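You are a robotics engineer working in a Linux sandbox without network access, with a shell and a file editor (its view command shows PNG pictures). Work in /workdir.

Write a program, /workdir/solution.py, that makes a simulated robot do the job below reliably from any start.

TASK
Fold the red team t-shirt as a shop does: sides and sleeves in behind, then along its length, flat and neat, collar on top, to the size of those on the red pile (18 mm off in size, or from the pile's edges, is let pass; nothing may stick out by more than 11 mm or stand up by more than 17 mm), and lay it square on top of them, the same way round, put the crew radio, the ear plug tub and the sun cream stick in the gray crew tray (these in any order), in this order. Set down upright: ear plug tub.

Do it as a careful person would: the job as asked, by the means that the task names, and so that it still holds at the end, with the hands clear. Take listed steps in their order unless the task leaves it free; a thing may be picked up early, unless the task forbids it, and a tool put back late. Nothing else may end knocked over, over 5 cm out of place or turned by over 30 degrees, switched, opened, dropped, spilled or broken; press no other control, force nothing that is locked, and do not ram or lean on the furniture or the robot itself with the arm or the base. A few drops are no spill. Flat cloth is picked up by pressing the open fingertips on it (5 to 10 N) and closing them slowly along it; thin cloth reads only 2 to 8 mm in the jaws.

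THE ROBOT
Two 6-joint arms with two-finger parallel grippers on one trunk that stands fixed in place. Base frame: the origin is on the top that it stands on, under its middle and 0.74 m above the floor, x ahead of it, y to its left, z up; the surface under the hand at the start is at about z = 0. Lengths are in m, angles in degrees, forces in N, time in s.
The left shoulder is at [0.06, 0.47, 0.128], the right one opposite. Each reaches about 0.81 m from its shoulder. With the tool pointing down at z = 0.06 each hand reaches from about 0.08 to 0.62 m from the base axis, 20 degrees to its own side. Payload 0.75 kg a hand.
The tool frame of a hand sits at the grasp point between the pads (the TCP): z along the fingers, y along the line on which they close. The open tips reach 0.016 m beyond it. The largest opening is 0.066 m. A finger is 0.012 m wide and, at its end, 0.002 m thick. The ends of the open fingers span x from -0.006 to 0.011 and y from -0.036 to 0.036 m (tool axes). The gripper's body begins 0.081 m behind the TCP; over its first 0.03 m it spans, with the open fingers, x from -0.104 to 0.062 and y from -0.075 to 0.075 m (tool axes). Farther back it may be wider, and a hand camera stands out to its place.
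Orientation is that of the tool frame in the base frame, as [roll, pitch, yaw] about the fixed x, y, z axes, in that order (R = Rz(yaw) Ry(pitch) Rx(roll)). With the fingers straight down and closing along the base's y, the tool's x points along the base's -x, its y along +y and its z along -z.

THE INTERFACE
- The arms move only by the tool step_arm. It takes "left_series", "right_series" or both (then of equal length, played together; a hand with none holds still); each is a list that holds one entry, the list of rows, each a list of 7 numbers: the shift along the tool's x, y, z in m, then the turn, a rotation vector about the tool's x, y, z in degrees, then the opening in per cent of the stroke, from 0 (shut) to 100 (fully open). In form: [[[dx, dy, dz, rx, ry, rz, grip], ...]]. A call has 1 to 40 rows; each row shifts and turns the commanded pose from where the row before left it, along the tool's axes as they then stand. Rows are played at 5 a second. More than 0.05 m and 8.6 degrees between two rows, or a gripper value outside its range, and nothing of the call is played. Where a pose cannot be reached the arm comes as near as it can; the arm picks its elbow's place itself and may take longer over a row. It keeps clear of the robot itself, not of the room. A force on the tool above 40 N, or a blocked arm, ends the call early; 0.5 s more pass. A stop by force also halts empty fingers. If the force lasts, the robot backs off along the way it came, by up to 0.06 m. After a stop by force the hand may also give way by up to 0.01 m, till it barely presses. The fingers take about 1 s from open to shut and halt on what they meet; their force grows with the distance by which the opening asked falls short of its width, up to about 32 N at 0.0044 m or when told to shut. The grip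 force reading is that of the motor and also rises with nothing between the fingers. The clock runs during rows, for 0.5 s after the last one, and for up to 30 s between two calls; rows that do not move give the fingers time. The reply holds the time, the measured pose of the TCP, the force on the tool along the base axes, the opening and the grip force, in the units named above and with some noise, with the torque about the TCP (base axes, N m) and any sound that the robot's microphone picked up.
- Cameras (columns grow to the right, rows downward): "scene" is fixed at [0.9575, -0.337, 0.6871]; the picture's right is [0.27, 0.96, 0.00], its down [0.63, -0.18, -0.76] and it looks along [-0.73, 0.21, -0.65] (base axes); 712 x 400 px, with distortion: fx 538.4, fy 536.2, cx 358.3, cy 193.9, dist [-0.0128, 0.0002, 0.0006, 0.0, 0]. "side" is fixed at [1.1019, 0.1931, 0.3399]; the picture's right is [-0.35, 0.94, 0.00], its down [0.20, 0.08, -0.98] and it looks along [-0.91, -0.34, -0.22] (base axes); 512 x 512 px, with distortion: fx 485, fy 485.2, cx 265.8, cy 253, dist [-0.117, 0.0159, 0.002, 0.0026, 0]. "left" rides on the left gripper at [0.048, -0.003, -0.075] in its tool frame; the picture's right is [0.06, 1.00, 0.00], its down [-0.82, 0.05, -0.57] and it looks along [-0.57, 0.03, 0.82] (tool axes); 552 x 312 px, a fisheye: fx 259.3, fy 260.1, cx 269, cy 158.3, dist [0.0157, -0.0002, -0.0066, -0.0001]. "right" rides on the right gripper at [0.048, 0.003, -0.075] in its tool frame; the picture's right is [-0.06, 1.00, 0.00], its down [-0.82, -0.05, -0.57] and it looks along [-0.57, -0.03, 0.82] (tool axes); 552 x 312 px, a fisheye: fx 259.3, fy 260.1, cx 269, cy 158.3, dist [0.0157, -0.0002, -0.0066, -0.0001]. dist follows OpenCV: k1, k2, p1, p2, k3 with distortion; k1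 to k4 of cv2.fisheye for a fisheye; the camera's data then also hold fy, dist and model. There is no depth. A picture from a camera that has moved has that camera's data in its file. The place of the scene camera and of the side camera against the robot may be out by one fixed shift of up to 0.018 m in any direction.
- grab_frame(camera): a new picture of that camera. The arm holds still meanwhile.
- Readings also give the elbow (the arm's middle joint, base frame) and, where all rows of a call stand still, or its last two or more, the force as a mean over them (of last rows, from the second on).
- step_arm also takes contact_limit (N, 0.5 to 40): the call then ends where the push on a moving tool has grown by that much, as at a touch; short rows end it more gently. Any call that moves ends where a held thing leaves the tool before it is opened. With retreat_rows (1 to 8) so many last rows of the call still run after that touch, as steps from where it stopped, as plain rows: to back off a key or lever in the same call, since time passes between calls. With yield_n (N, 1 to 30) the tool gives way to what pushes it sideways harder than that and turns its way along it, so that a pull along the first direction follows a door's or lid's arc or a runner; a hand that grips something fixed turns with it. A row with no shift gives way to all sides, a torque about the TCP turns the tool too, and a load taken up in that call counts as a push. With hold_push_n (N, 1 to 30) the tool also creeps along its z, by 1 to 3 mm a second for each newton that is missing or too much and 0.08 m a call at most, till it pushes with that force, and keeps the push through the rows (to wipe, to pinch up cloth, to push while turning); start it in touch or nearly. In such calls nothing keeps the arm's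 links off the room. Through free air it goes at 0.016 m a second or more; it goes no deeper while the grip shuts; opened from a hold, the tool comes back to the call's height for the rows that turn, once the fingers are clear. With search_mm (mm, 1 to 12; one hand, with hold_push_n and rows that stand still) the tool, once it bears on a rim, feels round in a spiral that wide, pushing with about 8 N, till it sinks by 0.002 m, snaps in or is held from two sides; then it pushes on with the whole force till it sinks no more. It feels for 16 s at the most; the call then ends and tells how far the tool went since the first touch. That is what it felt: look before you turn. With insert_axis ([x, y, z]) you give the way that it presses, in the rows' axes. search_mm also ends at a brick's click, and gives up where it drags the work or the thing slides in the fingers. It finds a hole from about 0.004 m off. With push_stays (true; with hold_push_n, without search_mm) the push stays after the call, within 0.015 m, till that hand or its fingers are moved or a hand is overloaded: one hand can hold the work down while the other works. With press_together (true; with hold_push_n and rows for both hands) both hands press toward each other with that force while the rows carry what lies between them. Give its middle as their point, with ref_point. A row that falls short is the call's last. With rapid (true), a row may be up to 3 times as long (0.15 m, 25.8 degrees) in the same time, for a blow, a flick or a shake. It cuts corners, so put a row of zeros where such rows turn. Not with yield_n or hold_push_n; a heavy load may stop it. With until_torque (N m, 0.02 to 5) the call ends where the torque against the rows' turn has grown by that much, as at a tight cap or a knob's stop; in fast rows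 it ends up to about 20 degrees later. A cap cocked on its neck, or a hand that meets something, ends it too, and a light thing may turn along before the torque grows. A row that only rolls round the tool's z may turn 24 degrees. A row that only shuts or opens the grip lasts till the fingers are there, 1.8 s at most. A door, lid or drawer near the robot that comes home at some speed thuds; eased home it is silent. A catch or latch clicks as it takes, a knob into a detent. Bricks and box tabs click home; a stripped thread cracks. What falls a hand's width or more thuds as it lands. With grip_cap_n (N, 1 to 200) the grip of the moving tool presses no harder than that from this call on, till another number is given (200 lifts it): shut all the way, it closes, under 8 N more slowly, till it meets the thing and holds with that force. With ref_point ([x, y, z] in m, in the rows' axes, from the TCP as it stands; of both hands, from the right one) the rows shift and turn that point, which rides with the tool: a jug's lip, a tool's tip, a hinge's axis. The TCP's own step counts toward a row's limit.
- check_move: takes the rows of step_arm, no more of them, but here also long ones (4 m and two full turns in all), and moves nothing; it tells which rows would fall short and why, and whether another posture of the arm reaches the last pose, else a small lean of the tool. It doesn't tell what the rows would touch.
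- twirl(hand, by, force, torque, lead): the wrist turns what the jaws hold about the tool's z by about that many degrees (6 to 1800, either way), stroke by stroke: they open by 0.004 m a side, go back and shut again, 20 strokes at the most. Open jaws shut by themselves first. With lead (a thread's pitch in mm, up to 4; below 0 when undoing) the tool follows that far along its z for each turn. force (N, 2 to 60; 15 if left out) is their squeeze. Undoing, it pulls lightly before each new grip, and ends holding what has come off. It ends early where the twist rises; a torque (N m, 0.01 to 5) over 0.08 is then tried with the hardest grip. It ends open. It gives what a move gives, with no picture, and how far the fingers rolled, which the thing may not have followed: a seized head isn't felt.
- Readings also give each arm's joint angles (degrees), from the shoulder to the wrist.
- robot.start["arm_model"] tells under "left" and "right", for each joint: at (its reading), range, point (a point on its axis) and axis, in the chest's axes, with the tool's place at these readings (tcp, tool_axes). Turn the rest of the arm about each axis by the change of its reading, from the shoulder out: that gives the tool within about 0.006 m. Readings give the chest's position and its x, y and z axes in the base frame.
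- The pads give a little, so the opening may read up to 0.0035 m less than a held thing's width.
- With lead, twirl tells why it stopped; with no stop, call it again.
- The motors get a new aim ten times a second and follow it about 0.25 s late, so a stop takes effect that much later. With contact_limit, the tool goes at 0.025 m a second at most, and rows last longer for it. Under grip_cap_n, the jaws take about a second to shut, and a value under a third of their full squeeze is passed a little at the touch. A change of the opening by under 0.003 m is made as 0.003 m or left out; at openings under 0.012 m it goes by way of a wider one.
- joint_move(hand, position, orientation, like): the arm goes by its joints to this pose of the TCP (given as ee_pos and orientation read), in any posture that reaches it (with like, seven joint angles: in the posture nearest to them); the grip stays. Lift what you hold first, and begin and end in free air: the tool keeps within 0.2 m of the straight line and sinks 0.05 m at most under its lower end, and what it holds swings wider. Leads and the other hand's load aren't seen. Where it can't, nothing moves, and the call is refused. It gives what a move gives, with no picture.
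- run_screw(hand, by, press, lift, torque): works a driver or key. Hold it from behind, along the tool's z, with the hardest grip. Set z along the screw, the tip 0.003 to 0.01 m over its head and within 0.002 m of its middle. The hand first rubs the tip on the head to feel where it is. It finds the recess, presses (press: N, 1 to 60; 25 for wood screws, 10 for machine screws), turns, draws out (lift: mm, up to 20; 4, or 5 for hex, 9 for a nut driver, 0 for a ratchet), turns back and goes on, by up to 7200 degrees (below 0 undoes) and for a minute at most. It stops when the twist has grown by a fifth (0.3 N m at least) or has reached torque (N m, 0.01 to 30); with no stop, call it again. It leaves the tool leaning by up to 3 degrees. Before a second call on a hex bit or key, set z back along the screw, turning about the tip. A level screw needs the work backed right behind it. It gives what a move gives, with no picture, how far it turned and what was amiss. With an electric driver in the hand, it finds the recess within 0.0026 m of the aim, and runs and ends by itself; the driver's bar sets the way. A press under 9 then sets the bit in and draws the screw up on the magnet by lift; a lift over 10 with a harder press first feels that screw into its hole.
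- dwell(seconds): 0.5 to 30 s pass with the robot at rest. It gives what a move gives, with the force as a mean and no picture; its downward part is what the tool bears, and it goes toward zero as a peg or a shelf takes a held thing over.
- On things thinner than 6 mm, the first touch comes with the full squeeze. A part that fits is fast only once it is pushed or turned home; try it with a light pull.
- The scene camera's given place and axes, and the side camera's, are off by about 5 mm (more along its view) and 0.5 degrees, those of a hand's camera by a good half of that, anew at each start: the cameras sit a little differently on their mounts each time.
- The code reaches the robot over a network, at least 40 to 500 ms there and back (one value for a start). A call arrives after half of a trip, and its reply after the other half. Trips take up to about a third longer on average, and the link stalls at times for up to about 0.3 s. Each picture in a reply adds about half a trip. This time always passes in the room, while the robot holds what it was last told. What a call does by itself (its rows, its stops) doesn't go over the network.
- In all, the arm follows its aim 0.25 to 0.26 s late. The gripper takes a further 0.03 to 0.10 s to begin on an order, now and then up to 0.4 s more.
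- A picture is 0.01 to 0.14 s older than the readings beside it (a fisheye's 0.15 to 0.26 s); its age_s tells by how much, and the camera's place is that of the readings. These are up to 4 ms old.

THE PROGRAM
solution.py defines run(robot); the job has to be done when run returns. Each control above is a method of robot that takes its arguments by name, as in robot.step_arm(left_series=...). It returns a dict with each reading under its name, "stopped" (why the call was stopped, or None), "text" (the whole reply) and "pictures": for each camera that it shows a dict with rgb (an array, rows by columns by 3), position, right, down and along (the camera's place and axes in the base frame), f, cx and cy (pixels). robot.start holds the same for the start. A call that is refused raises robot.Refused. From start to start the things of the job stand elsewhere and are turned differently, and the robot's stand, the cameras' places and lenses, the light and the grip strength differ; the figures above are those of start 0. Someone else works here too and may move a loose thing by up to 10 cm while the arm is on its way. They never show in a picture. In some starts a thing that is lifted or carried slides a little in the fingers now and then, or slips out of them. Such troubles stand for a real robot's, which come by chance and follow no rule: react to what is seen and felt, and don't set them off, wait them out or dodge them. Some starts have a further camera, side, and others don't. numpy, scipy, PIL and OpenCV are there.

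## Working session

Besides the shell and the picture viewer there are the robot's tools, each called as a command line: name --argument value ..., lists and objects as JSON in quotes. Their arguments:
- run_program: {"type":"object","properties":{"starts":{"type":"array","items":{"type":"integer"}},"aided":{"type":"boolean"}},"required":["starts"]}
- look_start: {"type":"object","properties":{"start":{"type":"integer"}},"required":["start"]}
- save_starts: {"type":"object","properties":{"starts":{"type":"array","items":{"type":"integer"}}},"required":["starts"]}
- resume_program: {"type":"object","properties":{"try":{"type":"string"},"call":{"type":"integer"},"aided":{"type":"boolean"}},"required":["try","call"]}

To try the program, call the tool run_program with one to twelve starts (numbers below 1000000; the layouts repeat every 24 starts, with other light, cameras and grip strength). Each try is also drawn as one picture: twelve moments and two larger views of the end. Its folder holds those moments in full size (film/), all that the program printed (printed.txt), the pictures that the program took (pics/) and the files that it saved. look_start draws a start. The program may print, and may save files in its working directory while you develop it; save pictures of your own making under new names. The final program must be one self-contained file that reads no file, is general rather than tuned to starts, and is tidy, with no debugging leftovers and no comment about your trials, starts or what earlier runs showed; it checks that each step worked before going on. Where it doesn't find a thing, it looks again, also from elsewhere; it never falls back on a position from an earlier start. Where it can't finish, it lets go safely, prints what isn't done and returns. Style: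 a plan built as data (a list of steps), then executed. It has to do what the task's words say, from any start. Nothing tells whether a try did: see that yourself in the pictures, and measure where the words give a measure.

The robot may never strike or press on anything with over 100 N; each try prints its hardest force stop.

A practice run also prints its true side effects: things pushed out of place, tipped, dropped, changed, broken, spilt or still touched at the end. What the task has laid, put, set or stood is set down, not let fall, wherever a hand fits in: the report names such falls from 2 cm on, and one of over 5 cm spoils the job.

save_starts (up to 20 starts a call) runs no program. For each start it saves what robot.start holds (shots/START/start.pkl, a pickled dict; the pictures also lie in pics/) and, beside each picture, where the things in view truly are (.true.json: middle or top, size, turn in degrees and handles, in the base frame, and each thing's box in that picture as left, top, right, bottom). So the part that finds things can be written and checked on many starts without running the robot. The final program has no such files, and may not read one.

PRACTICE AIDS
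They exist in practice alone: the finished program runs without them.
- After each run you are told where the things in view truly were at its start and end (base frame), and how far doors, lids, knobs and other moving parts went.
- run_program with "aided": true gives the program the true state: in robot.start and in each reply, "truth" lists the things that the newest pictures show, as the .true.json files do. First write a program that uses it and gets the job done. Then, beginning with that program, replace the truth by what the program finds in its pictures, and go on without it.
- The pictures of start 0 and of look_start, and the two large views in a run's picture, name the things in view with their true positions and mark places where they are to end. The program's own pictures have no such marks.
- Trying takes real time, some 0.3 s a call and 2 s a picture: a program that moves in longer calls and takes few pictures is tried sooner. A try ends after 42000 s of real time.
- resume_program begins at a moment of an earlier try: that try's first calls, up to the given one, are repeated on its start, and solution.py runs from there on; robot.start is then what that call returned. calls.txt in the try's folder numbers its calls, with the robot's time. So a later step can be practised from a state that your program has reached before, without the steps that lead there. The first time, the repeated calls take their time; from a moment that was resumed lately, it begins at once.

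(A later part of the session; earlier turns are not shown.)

```bash
cd /workdir && ls -la && wc -l src/*.py
```

```text
total 96
drwxr-xr-x 11 agent agent  4096 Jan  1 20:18 .
drwxr-xr-x 22 root  root   4096 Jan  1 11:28 ..
drwxr-xr-x  2 agent agent  4096 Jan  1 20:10 __pycache__
drwxr-xr-x  2 agent agent  4096 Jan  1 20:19 dev
drwxr-xr-x  2 agent agent  4096 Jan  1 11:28 pics
drwxr-xr-x 53 agent agent  4096 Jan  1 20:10 runs
drwxr-xr-x 26 agent agent  4096 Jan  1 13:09 shots
-rw-r--r--  1 agent agent 43952 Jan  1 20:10 solution.py
drwxr-xr-x  2 agent agent  4096 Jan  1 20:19 src
drwxr-xr-x  2 agent agent  4096 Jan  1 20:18 src_old1
drwxr-xr-x  3 agent agent  4096 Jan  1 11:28 start0
drwxr-xr-x  2 agent agent  4096 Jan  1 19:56 view
   17 src/00_head.py
   73 src/10_geometry.py
  192 src/20_arm.py
  208 src/30_vision.py
  162 src/40_calibrate.py
  192 src/50_fold.py
  146 src/60_pile.py
  174 src/70_tray.py
   32 src/80_plan.py
 1196 total
```

```bash
cd /workdir && cat src/00_head.py src/10_geometry.py src/20_arm.py
```

```text
"""Fold the team t-shirt, lay it on the pile and put the crew's things in the tray."""
from collections import namedtuple
from dataclasses import astuple, dataclass, field, replace

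import cv2
import numpy as np
from scipy import ndimage, optimize
from scipy.spatial.transform import Rotation

HANDS = ("left", "right")
UP = np.array([0.0, 0.0, 1.0])


class Failed(Exception):
    """A step did not work."""


# ---------------------------------------------------------------- geometry

def turn(vector):
    """Rotation matrix of a rotation vector in degrees."""
    return cv2.Rodrigues(np.radians(np.asarray(vector, float)))[0]


def turn_of(matrix):
    """Rotation vector in degrees of a rotation matrix."""
    return Rotation.from_matrix(matrix).as_rotvec(degrees=True)


def heading(yaw):
    """Level unit vector that points yaw degrees to the left of straight ahead."""
    return np.array([np.cos(np.radians(yaw)), np.sin(np.radians(yaw)), 0.0])


def unit(vector):
    return vector / (np.linalg.norm(vector, axis=-1, keepdims=True) + 1e-12)


def tool_axes(yaw=0.0, lean=0.0, roll=0.0):
    """Fingers down and the camera facing yaw; the tips lean ahead of it and roll to its left."""
    return turn(UP * yaw) @ turn([roll, 0, 0]) @ turn([0, -lean, 0]) @ np.diag([-1.0, 1.0, -1.0])


@dataclass
class Frame:
    """A place and a direction on the table: u runs along yaw, v to its left."""
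    x: float
    y: float
    yaw: float

    def at(self, u, v, z=0.0):
        return np.array([self.x, self.y, z]) + u * heading(self.yaw) + v * heading(self.yaw + 90)

    def to_table(self, points):
        return np.asarray(points) @ turn(UP * self.yaw)[:2, :2].T + [self.x, self.y]

    def to_own(self, points):
        return (np.asarray(points)[..., :2] - [self.x, self.y]) @ turn(UP * self.yaw)[:2, :2]


def side_distances(points, polygon):
    """The distance from each point to each side of a polygon."""
    sides = np.roll(polygon, -1, 0) - polygon
    offsets = points[:, None] - polygon[None]
    along = np.clip((offsets * sides).sum(-1) / ((sides ** 2).sum(-1) + 1e-12), 0, 1)
    return np.linalg.norm(offsets - along[..., None] * sides, axis=-1)


def points_along(polygon, count=100):
    """Evenly spaced points round a polygon."""
    closed = np.vstack([polygon, polygon[:1]])
    way = np.r_[0, np.cumsum(np.linalg.norm(np.diff(closed, axis=0), axis=1))]
    return np.stack([np.interp(np.arange(count) * way[-1] / count, way, column) for column in closed.T], 1)


def robust_fit(residuals_for, start, spread, scales):
    """Gauss-Newton fit with a Cauchy loss, held to start by a prior of the given spread.

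    residuals_for(x) pairs up the data at x and returns the residual function for these pairs.
    """
    x, spread = np.array(start, float), np.asarray(spread, float)
    for scale in scales:
        residuals = residuals_for(x)
        r = residuals(x)
        jacobian = np.stack([(residuals(x + step) - r) * 1e3 for step in np.diag(spread * 1e-3)], 1)
        weighted = jacobian.T / (1 + (r / scale) ** 2) / max(scale, 1.0) ** 2
        x -= spread * np.linalg.solve(weighted @ jacobian + np.eye(len(x)), weighted @ r + (x - start) / spread)
    return x, residuals_for(x)(x)


# ---------------------------------------------------------------- arms

UPPER_ARM, ELBOW_OFFSET, FOREARM, HAND = 0.306, 11.31, 0.300, 0.200
TIP = 0.016                     # fingertips beyond the TCP
STROKE = 0.066
WRIST_REACH = 0.590             # from the shoulder, short of a stretched arm
ROW_TIME, ROW_SHIFT, ROW_TURN, ROWS_PER_CALL = 0.2, 0.049, 8.4, 40
TRAVEL = 0.22                   # speed through free air

# Where a hand is to be: the point between the fingertips, the tool's axes, the opening.
Pose = namedtuple("Pose", "tip axes opening", defaults=(None, None, None))


class Arm:
    """One arm: its kinematics, the errors of its readings, and the sag and friction of its joints."""

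    # Joint offsets (degrees), shift of the base, shift and turn of the camera on its mount.
    ERROR_SPREAD = np.array([0.7, 0.4, 0.5, 2, 2, 4, 0.005, 0.002, 0.002, 0.002, 0.002, 0.002, 0.3, 0.3, 0.3])

    def __init__(self, name):
        self.name = name
        self.side = 1 if name == "left" else -1
        self.shoulder = np.array([0.06, 0.47 * self.side, 0.128])
        self.rest_pose = Pose(np.array([0.24, 0.36 * self.side, 0.24]), tool_axes(), STROKE)
        self.errors = np.zeros(len(self.ERROR_SPREAD))
        self.aim = None             # the TCP pose that the robot was last told
        self.pose = None            # the true pose that this aim is meant to give
        self.trend = np.zeros(6)    # the way in which each joint last moved, -1 to 1

    def forward(self, q):
        """TCP and tool axes for joint angles in degrees."""
        waist = turn(UP * q[0])
        forearm = waist @ turn([0, q[1] + q[2], 0])
        axes = forearm @ turn(UP * q[3]) @ turn([0, q[4], 0]) @ turn(UP * q[5])
        upper = waist @ turn([0, q[1] + ELBOW_OFFSET, 0])
        return self.shoulder + UPPER_ARM * upper[:, 2] + FOREARM * forearm[:, 2] + HAND * axes[:, 2], axes

    def inverse(self, tcp, axes):
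        wrist = tcp - HAND * axes[:, 2] - self.shoulder
        bend = np.arccos(np.clip((wrist @ wrist - UPPER_ARM ** 2 - FOREARM ** 2) / (2 * UPPER_ARM * FOREARM), -1, 1))
        upper = (np.arctan2(np.hypot(*wrist[:2]), wrist[2])
                 - np.arctan2(FOREARM * np.sin(bend), UPPER_ARM + FOREARM * np.cos(bend)))
        waist, upper, bend = np.degrees([np.arctan2(wrist[1], wrist[0]), upper, bend])
        m = (turn(UP * waist) @ turn([0, upper + bend, 0])).T @ axes
        wrist_angles = np.arctan2(m[1, 2], m[0, 2]), np.arccos(np.clip(m[2, 2], -1, 1)), np.arctan2(m[2, 1], -m[2, 0])
        return np.array([waist, upper - ELBOW_OFFSET, bend + ELBOW_OFFSET, *np.degrees(wrist_angles)])

    def read(self, reply):
        """TCP and tool axes as the motors tell them."""
        return (np.array(reply[self.name + "_ee_pos"]),
                Rotation.from_euler("xyz", reply[self.name + "_orientation"], degrees=True).as_matrix())

    def true_tcp(self, q, errors=None):
        errors = self.errors if errors is None else errors
        tcp, axes = self.forward(q + errors[:6])
        return tcp + errors[6:9], axes

    def true_pose(self, reply):
        tcp, axes = self.true_tcp(self.inverse(*self.read(reply)))
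        return Pose(tcp + TIP * axes[:, 2], axes, reply[self.name + "_width"])

    def joints_for(self, pose):
        return self.inverse(pose.tip - TIP * pose.axes[:, 2] - self.errors[6:9], pose.axes) - self.errors[:6]

    def stretch(self, tip, axes):
        return np.linalg.norm(tip - (TIP + HAND) * axes[:, 2] - self.errors[6:9] - self.shoulder)

    def within_reach(self, pose):
        """The pose, tilted about the fingertips just as far as it takes to reach it."""
        axes, outward = pose.axes, unit(pose.tip - self.shoulder)
        for _ in range(360):
            if self.stretch(pose.tip, axes) <= WRIST_REACH:
                return pose._replace(axes=axes)
            axes = turn(0.25 * unit(np.cross(axes[:, 2], outward))) @ axes
        raise Failed(f"the {self.name} hand cannot reach {np.round(pose.tip, 2)}")

    def lean_to_reach(self, tip, yaw):
        """The least lean with which the fingertips get to tip."""
        return next((lean for lean in range(45) if self.stretch(tip, tool_axes(yaw, lean)) < WRIST_REACH - 0.004), 45)

    def aim_for(self, q):
        """The TCP pose to command so that the joints come to rest at q despite sag and friction."""
        upper, forearm = np.sin(np.radians([q[1] + ELBOW_OFFSET, q[1] + q[2]]))
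        direction = self.forward(q)[1][:, 2]
        ahead, aside = direction @ heading(q[0]), direction @ heading(q[0] + 90)
        sag = np.array([0, 0.16 + 0.8 * upper + 0.63 * forearm + 0.18 * ahead, 0.28 * forearm + 0.2 * ahead,
                        -0.45 * aside * forearm, 0, 0])
        friction = np.array([0.07, 0.12 + 0.5 * abs(sag[1]), 0.28 + 0.3 * abs(sag[2]), 0.13, 0.18, 0.14])
        return self.forward(q - sag + friction * self.trend)

    def row_to(self, pose):
        """The step_arm row that leads to pose; the arm's state is carried on to it."""
        q = self.joints_for(pose)
        self.trend = np.clip(self.trend + (q - self.joints_for(self.pose)) / 0.1, -1, 1)
        tcp, axes = self.aim_for(q)
        shift, rotation = self.aim[1].T @ (tcp - self.aim[0]), turn_of(self.aim[1].T @ axes)
        shift *= min(1.0, ROW_SHIFT / (np.linalg.norm(shift) + 1e-12))
        rotation *= min(1.0, ROW_TURN / (np.linalg.norm(rotation) + 1e-12))
        self.aim, self.pose = (self.aim[0] + self.aim[1] @ shift, self.aim[1] @ turn(rotation)), pose
        return [float(value) for value in (*shift, *rotation, np.clip(100 * pose.opening / STROKE, 0, 100))]


def between(a, b, share):
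    return Pose(a.tip + share * (b.tip - a.tip), a.axes @ turn(share * turn_of(a.axes.T @ b.axes)), b.opening)


class Rig:
    """The robot, moved by true fingertip poses in the base frame."""

    def __init__(self, robot):
        self.robot = robot
        self.reply = robot.start
        self.arms = {name: Arm(name) for name in HANDS}
        self.scene_errors = np.zeros(6)
        for arm in self.arms.values():
            self.resume_from_reading(arm)

    def resume_from_reading(self, arm):
        opening = arm.pose.opening if arm.pose else self.width(arm.name)
        arm.trend = np.zeros(6)
        arm.aim = arm.aim_for(arm.inverse(*arm.read(self.reply)))
        arm.pose = arm.true_pose(self.reply)._replace(opening=opening)

    def where(self, hand):
        return self.arms[hand].true_pose(self.reply)

    def width(self, hand):
        return self.reply[hand + "_width"]

    def jump(self, hand, pose):
        """Go through free air by the joints, which also makes the commanded pose known exactly."""
        arm = self.arms[hand]
        joints = arm.joints_for(pose)
        tcp, axes = arm.forward(joints)
        angles = Rotation.from_matrix(axes).as_euler("xyz", degrees=True)
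        try:
            self.reply = self.robot.joint_move(hand=hand, position=tcp.tolist(), orientation=angles.tolist(),
                                               like=np.insert(joints, 2, 0).tolist())
        except self.robot.Refused:
            return self.move({hand: [pose._replace(opening=None)]}, speed=TRAVEL)
        arm.aim, arm.pose, arm.trend = (tcp, axes), pose._replace(opening=arm.pose.opening), np.zeros(6)
        if self.reply["stopped"]:
            self.resume_from_reading(arm)
            raise Failed(f"the {hand} arm was stopped: {self.reply['stopped']}")

    def route(self, ways, speed=0.15, turn_speed=35.0, rest=0, start=None):
        """One pose a row for each hand, straight from way point to way point, the hands in step.

        What a way point leaves out stays as it was.
        """
        rows = {hand: [start[hand][-1] if start else self.arms[hand].pose] for hand in ways}
        for points in zip(*ways.values()):
            legs = {hand: (rows[hand][-1], Pose(*(old if new is None else new
                                                  for old, new in zip(rows[hand][-1], point))))
                    for hand, point in zip(ways, points)}
            seconds = max(max(np.linalg.norm(b.tip - a.tip) / speed,
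                              np.linalg.norm(turn_of(a.axes.T @ b.axes)) / turn_speed) for a, b in legs.values())
            count = max(1, int(np.ceil(seconds / ROW_TIME - 0.01)))
            for hand, (a, b) in legs.items():
                rows[hand] += [between(a, b, (i + 1) / count) for i in range(count)]
        return {hand: (start[hand] if start else []) + poses[1:] + poses[-1:] * rest for hand, poses in rows.items()}

    def play(self, rows, **options):
        """Play one pose a row. Returns why the robot stopped, or None."""
        rows = {hand: [self.arms[hand].within_reach(pose) for pose in poses] for hand, poses in rows.items()}
        for first in range(0, len(next(iter(rows.values()))), ROWS_PER_CALL):
            series = {hand + "_series": [[self.arms[hand].row_to(pose) for pose in poses[first:first + ROWS_PER_CALL]]]
                      for hand, poses in rows.items()}
            self.reply = self.robot.step_arm(**series, **options)
            stopped = self.reply["stopped"] or ("out of reach" if "out of reach" in self.reply["text"] else None)
            if stopped:
                for hand in rows:
                    self.resume_from_reading(self.arms[hand])
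                return stopped
        return None

    def run(self, rows, **options):
        stopped = self.play(rows, **options)
        if stopped:
            raise Failed(f"the move ended early: {stopped}")

    def move(self, ways, **pace):
        self.run(self.route(ways, **pace))

    def park(self, hands=HANDS):
        self.move({hand: [self.arms[hand].rest_pose] for hand in hands}, speed=TRAVEL)

    def look(self, camera):
        picture = self.robot.grab_frame(camera=camera)["pictures"][camera]
        return View(self, camera, picture)
```

```bash
cd /workdir && cat src/30_vision.py src/40_calibrate.py
```

```text
# ---------------------------------------------------------------- pictures

Colour = namedtuple("Colour", "hue hue_spread saturation value dark_channel contrast")
RED = Colour(-3, 13, (0.36, 1), (0.15, 2), 1, 1.7)
ORANGE = Colour(18, 7, (0.5, 1), (0.25, 2), 2, 1.7)
YELLOW = Colour(49, 10, (0.45, 1), (0.3, 2), 2, 1.3)
BLUE = Colour(225, 25, (0.33, 1), (0.16, 2), 0, 1.7)
GRAY = Colour(222, 45, (0.04, 0.25), (0.22, 0.8), 1, 1.15)


class View:
    """A picture with its camera, whose place is corrected by what is known of the errors."""

    def __init__(self, rig, camera, picture):
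        self.rig, self.camera, self.picture = rig, camera, picture
        rgb = cv2.GaussianBlur(picture["rgb"].astype(np.float32), (0, 0), 0.8)
        self.rgb = rgb / np.median(rgb[rgb.min(-1) >= np.percentile(rgb.min(-1), 85)], 0)   # the table is white
        self.hsv = cv2.cvtColor(self.rgb, cv2.COLOR_RGB2HSV)
        self.given = (np.asarray(picture["position"], float),
                      np.column_stack([picture["right"], picture["down"], picture["along"]]))
        if camera in HANDS:
            arm = rig.arms[camera]
            tcp, axes = arm.read(rig.reply)
            self.joints = arm.inverse(tcp, axes)
            self.given = axes.T @ (self.given[0] - tcp), axes.T @ self.given[1]
        self.focal = np.array([picture["f"], picture.get("fy", picture["f"])])
        self.centre = np.array([picture["cx"], picture["cy"]])
        self.lens = np.asarray(picture.get("dist", np.zeros(5)), float)
        self.fisheye = picture.get("model") == "fisheye"

    def place(self, errors=None):
        """The camera's true position and axes."""
        position, axes = self.given
        if self.camera not in HANDS:
            errors = self.rig.scene_errors if errors is None else errors
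            return position + errors[:3], axes @ turn(errors[3:])
        arm = self.rig.arms[self.camera]
        errors = arm.errors if errors is None else errors
        tcp, tool = arm.true_tcp(self.joints, errors)
        return tcp + tool @ (position + errors[9:12]), tool @ turn(errors[12:15]) @ axes

    def rays(self, pixels):
        """Unit rays through pixels, in the camera's axes."""
        flat = (np.asarray(pixels, float).reshape(-1, 2) - self.centre) / self.focal
        if not len(flat):
            return np.zeros((0, 3))
        if not self.fisheye:
            flat = cv2.undistortPoints(flat[:, None], np.eye(3), self.lens)[:, 0]
            return unit(np.c_[flat, np.ones(len(flat))])
        angle = radius = np.linalg.norm(flat, axis=1)
        for _ in range(6):
            angle = radius / np.polyval([*self.lens[3::-1], 1], angle ** 2)
        return np.c_[unit(flat) * np.sin(angle)[:, None], np.cos(angle)]

    def pixels(self, points):
        """Pixels of points in the base frame; far outside the picture for those behind the camera."""
        position, axes = self.place()
        own = (np.asarray(points, float) - position) @ axes
        angle = np.arctan2(np.linalg.norm(own[..., :2], axis=-1), own[..., 2])[..., None]
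        if self.fisheye:
            flat = unit(own[..., :2]) * angle * np.polyval([*self.lens[3::-1], 1], angle ** 2)
        else:
            k1, k2, p1, p2, k3 = self.lens
            a, b = np.moveaxis(own[..., :2] / np.maximum(own[..., 2:], 1e-3), -1, 0)
            r2 = a * a + b * b
            gain = np.polyval([k3, k2, k1, 1], r2)
            flat = np.stack([a * gain + 2 * p1 * a * b + p2 * (r2 + 2 * a * a),
                             b * gain + 2 * p2 * a * b + p1 * (r2 + 2 * b * b)], -1)
        return np.where(angle < (1.3 if self.fisheye else 0.85), flat * self.focal + self.centre, -1e4)

    def on_level(self, rays, z, errors=None):
        """Where rays meet the level z."""
        position, axes = self.place(errors)
        rays = rays @ axes.T
        return position[:2] + rays[:, :2] * ((z - position[2]) / np.minimum(rays[:, 2], -0.02))[:, None]

    def sample(self, image, points):
        """Values of an image of this view at points of the base frame; 0 outside it."""
        pixels = self.pixels(points).astype(np.float32)
        return cv2.remap(image.astype(np.float32), pixels[..., 0], pixels[..., 1], cv2.INTER_LINEAR)

    def pale(self):
        return (self.hsv[..., 1] < 0.2) & (self.hsv[..., 2] > 0.45)

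    def mask(self, colour):
        """Where the picture has this colour, with what the colour encloses."""
        hue, saturation, value = np.moveaxis(self.hsv, -1, 0)
        inside = np.abs((hue - colour.hue + 180) % 360 - 180) < colour.hue_spread
        for level, (low, high) in ((saturation, colour.saturation), (value, colour.value)):
            inside &= (low <= level) & (level <= high)
        return ndimage.binary_fill_holes(ndimage.binary_opening(inside))

    def edge(self, colour):
        """Pixels, to a fraction, where a colour ends against something paler, and their outward ways."""
        mask = self.mask(colour)
        contours = cv2.findContours(mask.astype(np.uint8), cv2.RETR_EXTERNAL, cv2.CHAIN_APPROX_NONE)[0]
        pixels = np.vstack([np.zeros((0, 2), int)] + [c[:, 0] for c in contours if len(c) > 30])
        slope = np.gradient(cv2.GaussianBlur(mask.astype(np.float32), (0, 0), 2.0))
        outward = -unit(np.stack(slope[::-1], -1)[pixels[:, 1], pixels[:, 0]])
        steps = np.arange(-5, 6.01, 0.25)
        across = pixels[:, None] + steps[:, None] * outward[:, None]
        light = ndimage.map_coordinates(self.rgb[..., colour.dark_channel], [across[..., 1], across[..., 0]], order=1)
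        inside, outside = light[:, :8], light[:, -10:]
        clear = ((outside.mean(1) > np.maximum(0.33, colour.contrast * inside.mean(1))) & (inside.min(1) > 0)
                 & (outside.min(1) > 0.8 * outside.mean(1)))
        rise = np.gradient(light, axis=1)
        rise = np.maximum(rise - 0.5 * rise.max(1, keepdims=True), 0)
        return (pixels + outward * ((rise * steps).sum(1) / (rise.sum(1) + 1e-9))[:, None])[clear], outward[clear]


def look_from(rig, poses):
    """Bring the hands to these poses and take a picture with each."""
    rig.move({hand: [pose] for hand, pose in poses.items()}, speed=TRAVEL, rest=2)
    return [rig.look(hand) for hand in poses]


# ---------------------------------------------------------------- outlines
# An outline has one row for each corner, clockwise as seen from above:
# its place, and the lowest and highest level at which the thing is that wide.

Fit = namedtuple("Fit", "values misfit seen")


def prism(corners, low, high):
    return np.c_[corners, np.broadcast_to([low, high], (len(corners), 2))]


def placed(outline, frame):
    return np.c_[frame.to_table(outline[:, :2]), outline[:, 2:]]


def match_outline(views, colour, outline, yaws, taken=()):
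    """The rough place of a large thing and how well it matches there, 1 at best.

    It is not sought inside the outlines that other things have taken.
    """
    step, corner, half = 0.005, np.array([-0.5, -1.2]), 110
    x, y = np.meshgrid(corner[0] + step * np.arange(360), corner[1] + step * np.arange(480), indexing="ij")
    grid = np.stack([x, y, np.full_like(x, outline[:, 3].mean())], -1)
    evidence = np.clip(sum(view.sample(np.where(view.mask(colour), 1, -1 * view.pale()), grid) for view in views), -1, 1)

    def filled(image, cells, value):
        return cv2.fillPoly(image, [np.round(cells[:, ::-1]).astype(np.int32)], value)

    for other in taken:
        filled(evidence, (other[:, :2] - corner) / step, -1)
    matches = []
    for yaw in yaws:
        inside = filled(np.zeros((2 * half, 2 * half), np.float32), placed(outline, Frame(0, 0, yaw))[:, :2] / step + half, 1)
        template = 2 * inside - cv2.dilate(inside, np.ones((9, 9), np.uint8))
        scores = cv2.matchTemplate(evidence, template, cv2.TM_CCORR) / np.abs(template).sum()
        cell = np.array(np.unravel_index(scores.argmax(), scores.shape))
        matches.append((Frame(*(corner + step * (cell + half)), yaw), scores.max()))
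    return max(matches, key=lambda match: match[1])


def fit_outline(views, colour, outline_for, start, spread, near_side_only=False):
    """Fit the values of outline_for to where the colour ends in the views.

    Also gives the median misfit in mm and the share of the outline that is seen where it should be.
    """
    level, edges = outline_for(start)[:, 2:].mean(), []
    for view in views:
        pixels, outward = view.edge(colour)
        rays, (position, axes) = view.rays(pixels), view.place()
        points = view.on_level(rays, level)
        outward = unit(view.on_level(view.rays(pixels + outward), level) - points)
        keep = rays @ axes[2] < -0.5
        if near_side_only:
            keep &= (outward * unit(points - position[:2])).sum(1) < 0.4
        edges.append((view, rays[keep], points[keep], outward[keep]))

    def normals(outline):
        return unit(np.roll(outline, -1, 0) - outline)[:, 1::-1] * [-1, 1]

    def pairs_at(values):
        outline = outline_for(values)
        levels = np.minimum(outline, np.roll(outline, -1, 0))[:, 2:]
        sides, crossings = [], []
        for view, rays, points, outward in edges:
            distances = side_distances(points, outline[:, :2]) + (outward @ normals(outline[:, :2]).T < 0.7)
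            keep, side = distances.min(1) < 0.035, distances.argmin(1)
            sides.append(side[keep])
            crossings.append(np.stack([view.on_level(rays[keep], z) for z in levels[side[keep]].T], 1))
        return np.concatenate(sides), np.concatenate(crossings)

    def residuals_for(values):
        side, crossings = pairs_at(values)

        def residuals(values):
            corners = outline_for(values)[:, :2]
            return 1000 * ((crossings - corners[side, None]) * normals(corners)[side, None]).sum(-1).min(1)
        return residuals

    values, misfit = robust_fit(residuals_for, start, spread, [20, 20, 14, 10, 7, 5, 4, 3, 2, 2, 1.5, 1.5])
    close = pairs_at(values)[1][np.abs(misfit) < 4].reshape(-1, 2)
    if len(close) < 20:
        return Fit(values, np.inf, 0.0)
    gaps = np.linalg.norm(points_along(outline_for(values)[:, :2])[:, None] - close, axis=-1).min(1)
    return Fit(values, np.median(np.abs(misfit)), np.mean(gaps < 0.006))


def fit_place(views, colour, outline, guess, **options):
    """Fit a rigid outline. The fit's values are its frame."""
    fit = fit_outline(views, colour, lambda values: placed(outline, Frame(*values)), astuple(guess), [0.03, 0.03, 20], **options)
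    return fit._replace(values=Frame(*fit.values))


# ---------------------------------------------------------------- the shirt as it lies

# One half of the shirt's pattern: u from the collar's tips to the hem, v across.
HALF_PATTERN = np.array([(0.0175, 0), (0.0155, 0.0241), (0.0088, 0.0469), (0, 0.0573), (0.0125, 0.0705),
                         (0.0503, 0.1688), (0.1198, 0.2854), (0.2239, 0.2199), (0.2067, 0.182), (0.5036, 0.182)])
SHIRT_LENGTH, BODY_HALF_WIDTH = HALF_PATTERN[-1]
SLEEVE_HALF_WIDTH = HALF_PATTERN[:, 1].max()
SHOULDER_U = 0.025
CLOTH_Z = 0.003
FOLD_HEIGHT = 0.016


@dataclass
class Shirt:
    """The shirt on a level, with its frame between the collar's tips.

    edges holds for each side that is folded in (1 left, -1 right) how far its fold lies
    from the frame's axis at the shoulder, half way down and at the far end.
    """
    frame: Frame
    length: float = SHIRT_LENGTH
    edges: dict = field(default_factory=dict)
    skew: float = 0.0
    level: float = 0.0

    def stations(self):
        return np.linspace(SHOULDER_U, self.length, 3)

    def edge(self, side, u):
        return np.interp(u, self.stations(), self.edges[side])

    def own_outline(self):
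        doubled = self.length < 0.75 * SHIRT_LENGTH
        halves = []
        for side in (1, -1):
            half = prism(HALF_PATTERN, CLOTH_Z, CLOTH_Z)
            if side in self.edges:
                top = FOLD_HEIGHT * (2 if doubled else 1) - 0.006
                half = np.vstack([half[:5], prism(np.c_[self.stations(), self.edges[side]], 0.006, top)])
            half[-1, 0] = self.length + side * self.skew
            halves.append(half * [1, side, 1, 1] + [0, 0, self.level, self.level])
        return np.vstack([halves[0], halves[1][:0:-1]])

    def outline(self):
        return placed(self.own_outline(), self.frame)

    def values(self):
        return np.concatenate([astuple(self.frame), [self.length, self.skew], *self.edges.values()])

    def with_values(self, values):
        return replace(self, frame=Frame(*values[:3]), length=values[3], skew=values[4],
                       edges=dict(zip(self.edges, values[5:].reshape(-1, 3))))

    def centred(self):
        """The same shirt with its axis midway between two side folds."""
        if len(self.edges) < 2:
            return self
        line = np.polyfit(self.stations(), (self.edges[1] - self.edges[-1]) / 2, 1)
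        frame = Frame(*self.frame.at(0, line[1])[:2], self.frame.yaw + np.degrees(line[0]))
        edges = {side: edge - side * np.polyval(line, self.stations()) for side, edge in self.edges.items()}
        return replace(self, frame=frame, edges=edges, skew=self.skew + line[0] * self.edges[1][-1])


def fit_shirt(views, guess):
    """Fit the place and the folds of a shirt. The fit's values are that shirt."""
    spread = [0.02, 0.02, 4, 0.02, 0.004] + [0.008] * 3 * len(guess.edges)
    fit = fit_outline(views, RED, lambda values: guess.with_values(values).outline(), guess.values(), spread)
    return fit._replace(values=guess.with_values(fit.values).centred())


def find_shirt(job, expected):
    """Look at the shirt from both sides, and from elsewhere if need be, and note how it lies."""
    rig, views = job.rig, []
    for shift, height, yaw in ((0, 0.22, 90), (-0.08, 0.26, 50), (0.06, 0.18, 100)):
        poses = {}
        for hand, arm in rig.arms.items():
            v = 0.06 + (expected.edges[arm.side][1] if arm.side in expected.edges else BODY_HALF_WIDTH)
            poses[hand] = Pose(expected.frame.at(expected.length / 2 + shift, arm.side * v, height),
                               tool_axes(expected.frame.yaw - arm.side * yaw, 8), STROKE)
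        views += look_from(rig, poses)
        fit = fit_shirt(views, expected)
        if fit.seen < 0.6:
            yaws = expected.frame.yaw + np.arange(-20, 21, 4)
            frame, _ = match_outline(views, RED, expected.own_outline(), yaws, [placed(PILE_OUTLINE, job.pile)])
            fit = fit_shirt(views, replace(expected, frame=frame))
        if fit.seen >= 0.6:
            job.shirt = fit.values
            return job.shirt
    raise Failed("the shirt does not have the outline that it should have")


# ---------------------------------------------------------------- calibration on the open shirt

# Looks for the left hand, mirrored for the right: u, v, height, yaw, lean, roll.
SEARCH_LOOKS = [(0.20, 0.18, 0.24, -20, -10, 0), (0.34, 0.24, 0.26, -60, -5, 0), (0.20, 0.36, 0.28, 0, -10, 0)]
CALIBRATION_LOOKS = [(0.10, 0.14, 0.22, 0, -15, 0), (0.16, 0.20, 0.13, 35, 0, 0), (0.05, 0.06, 0.08, 0, 0, 0),
                     (0.16, 0.16, 0.12, -40, 0, 22), (0.26, 0.20, 0.17, -85, 0, 0), (0.36, 0.22, 0.10, -110, 10, 0),
                     (0.38, 0.16, 0.09, -20, 15, -20), (0.30, 0.14, 0.18, 10, 5, 0)]


def look_with_each_hand(rig, frame, looks):
    views = []
    for hand, arm in rig.arms.items():
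        for u, v, z, yaw, lean, roll in looks:
            axes = tool_axes(frame.yaw + yaw * arm.side, lean, roll * arm.side)
            views += look_from(rig, {hand: Pose(frame.at(u, v * arm.side, z), axes, STROKE)})
        rig.park([hand])
    return views


def calibrate(rig, views, rough):
    """Fit the open shirt's frame and the errors of both arms and the scene camera to the shirt's outline."""
    count, pattern = len(Arm.ERROR_SPREAD), Shirt(rough).own_outline()[:, :2]
    share = {"left": slice(3, 3 + count), "right": slice(3 + count, 3 + 2 * count), "scene": slice(3 + 2 * count, None)}
    edges = [(view, view.rays(view.edge(RED)[0][::4])) for view in views]

    def residuals_for(x):
        pairs = []
        for view, rays in edges:
            errors = x[share[view.camera]]
            distances = side_distances(Frame(*x[:3]).to_own(view.on_level(rays, CLOTH_Z, errors)), pattern)
            keep = (distances.min(1) < 0.04) & (rays @ view.place(errors)[1][2] < -0.35)
            pairs.append((view, rays[keep], distances.argmin(1)[keep]))

        def residuals(x):
            corners = np.c_[Frame(*x[:3]).to_table(pattern), np.full(len(pattern), CLOTH_Z)]
            out = []
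            for view, rays, side in pairs:
                position, axes = view.place(x[share[view.camera]])
                planes = unit(np.cross(corners - position, np.roll(corners, -1, 0) - position)) @ axes
                out.append((rays * planes[side]).sum(1) * view.focal[0])
            return np.concatenate(out)
        return residuals

    spread = np.r_[0.05, 0.05, 5, Arm.ERROR_SPREAD, Arm.ERROR_SPREAD, [0.012] * 3, [0.5] * 3]
    start = np.r_[astuple(rough), np.zeros(len(spread) - 3)]
    x, misfit = robust_fit(residuals_for, start, spread, [16, 16, 12, 8, 8, 6, 4, 4, 3, 2, 2, 1.5, 1, 1, 0.7, 0.7, 0.7])
    if len(misfit) < 400 or np.median(np.abs(misfit)) > 0.5:
        return None
    rig.scene_errors = x[share["scene"]]
    for arm in rig.arms.values():
        joints = arm.joints_for(arm.pose)
        arm.errors = x[share[arm.name]]
        tcp, axes = arm.true_tcp(joints)
        arm.pose = Pose(tcp + TIP * axes[:, 2], axes, arm.pose.opening)
    return Frame(*x[:3])


def find_open_shirt(job):
    rig, base = job.rig, Frame(0, 0, 0)
    for hand, arm in rig.arms.items():
        rig.jump(hand, arm.rest_pose)
    for look in SEARCH_LOOKS:
        views = [rig.look("scene")] + look_with_each_hand(rig, base, [look])
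        rough, score = match_outline(views, RED, Shirt(base).own_outline(), range(-30, 31, 3))
        frame = score > 0.5 and calibrate(rig, views + look_with_each_hand(rig, rough, CALIBRATION_LOOKS), rough)
        if frame:
            job.shirt = Shirt(frame)
            return
    raise Failed("no open shirt is to be seen")
```

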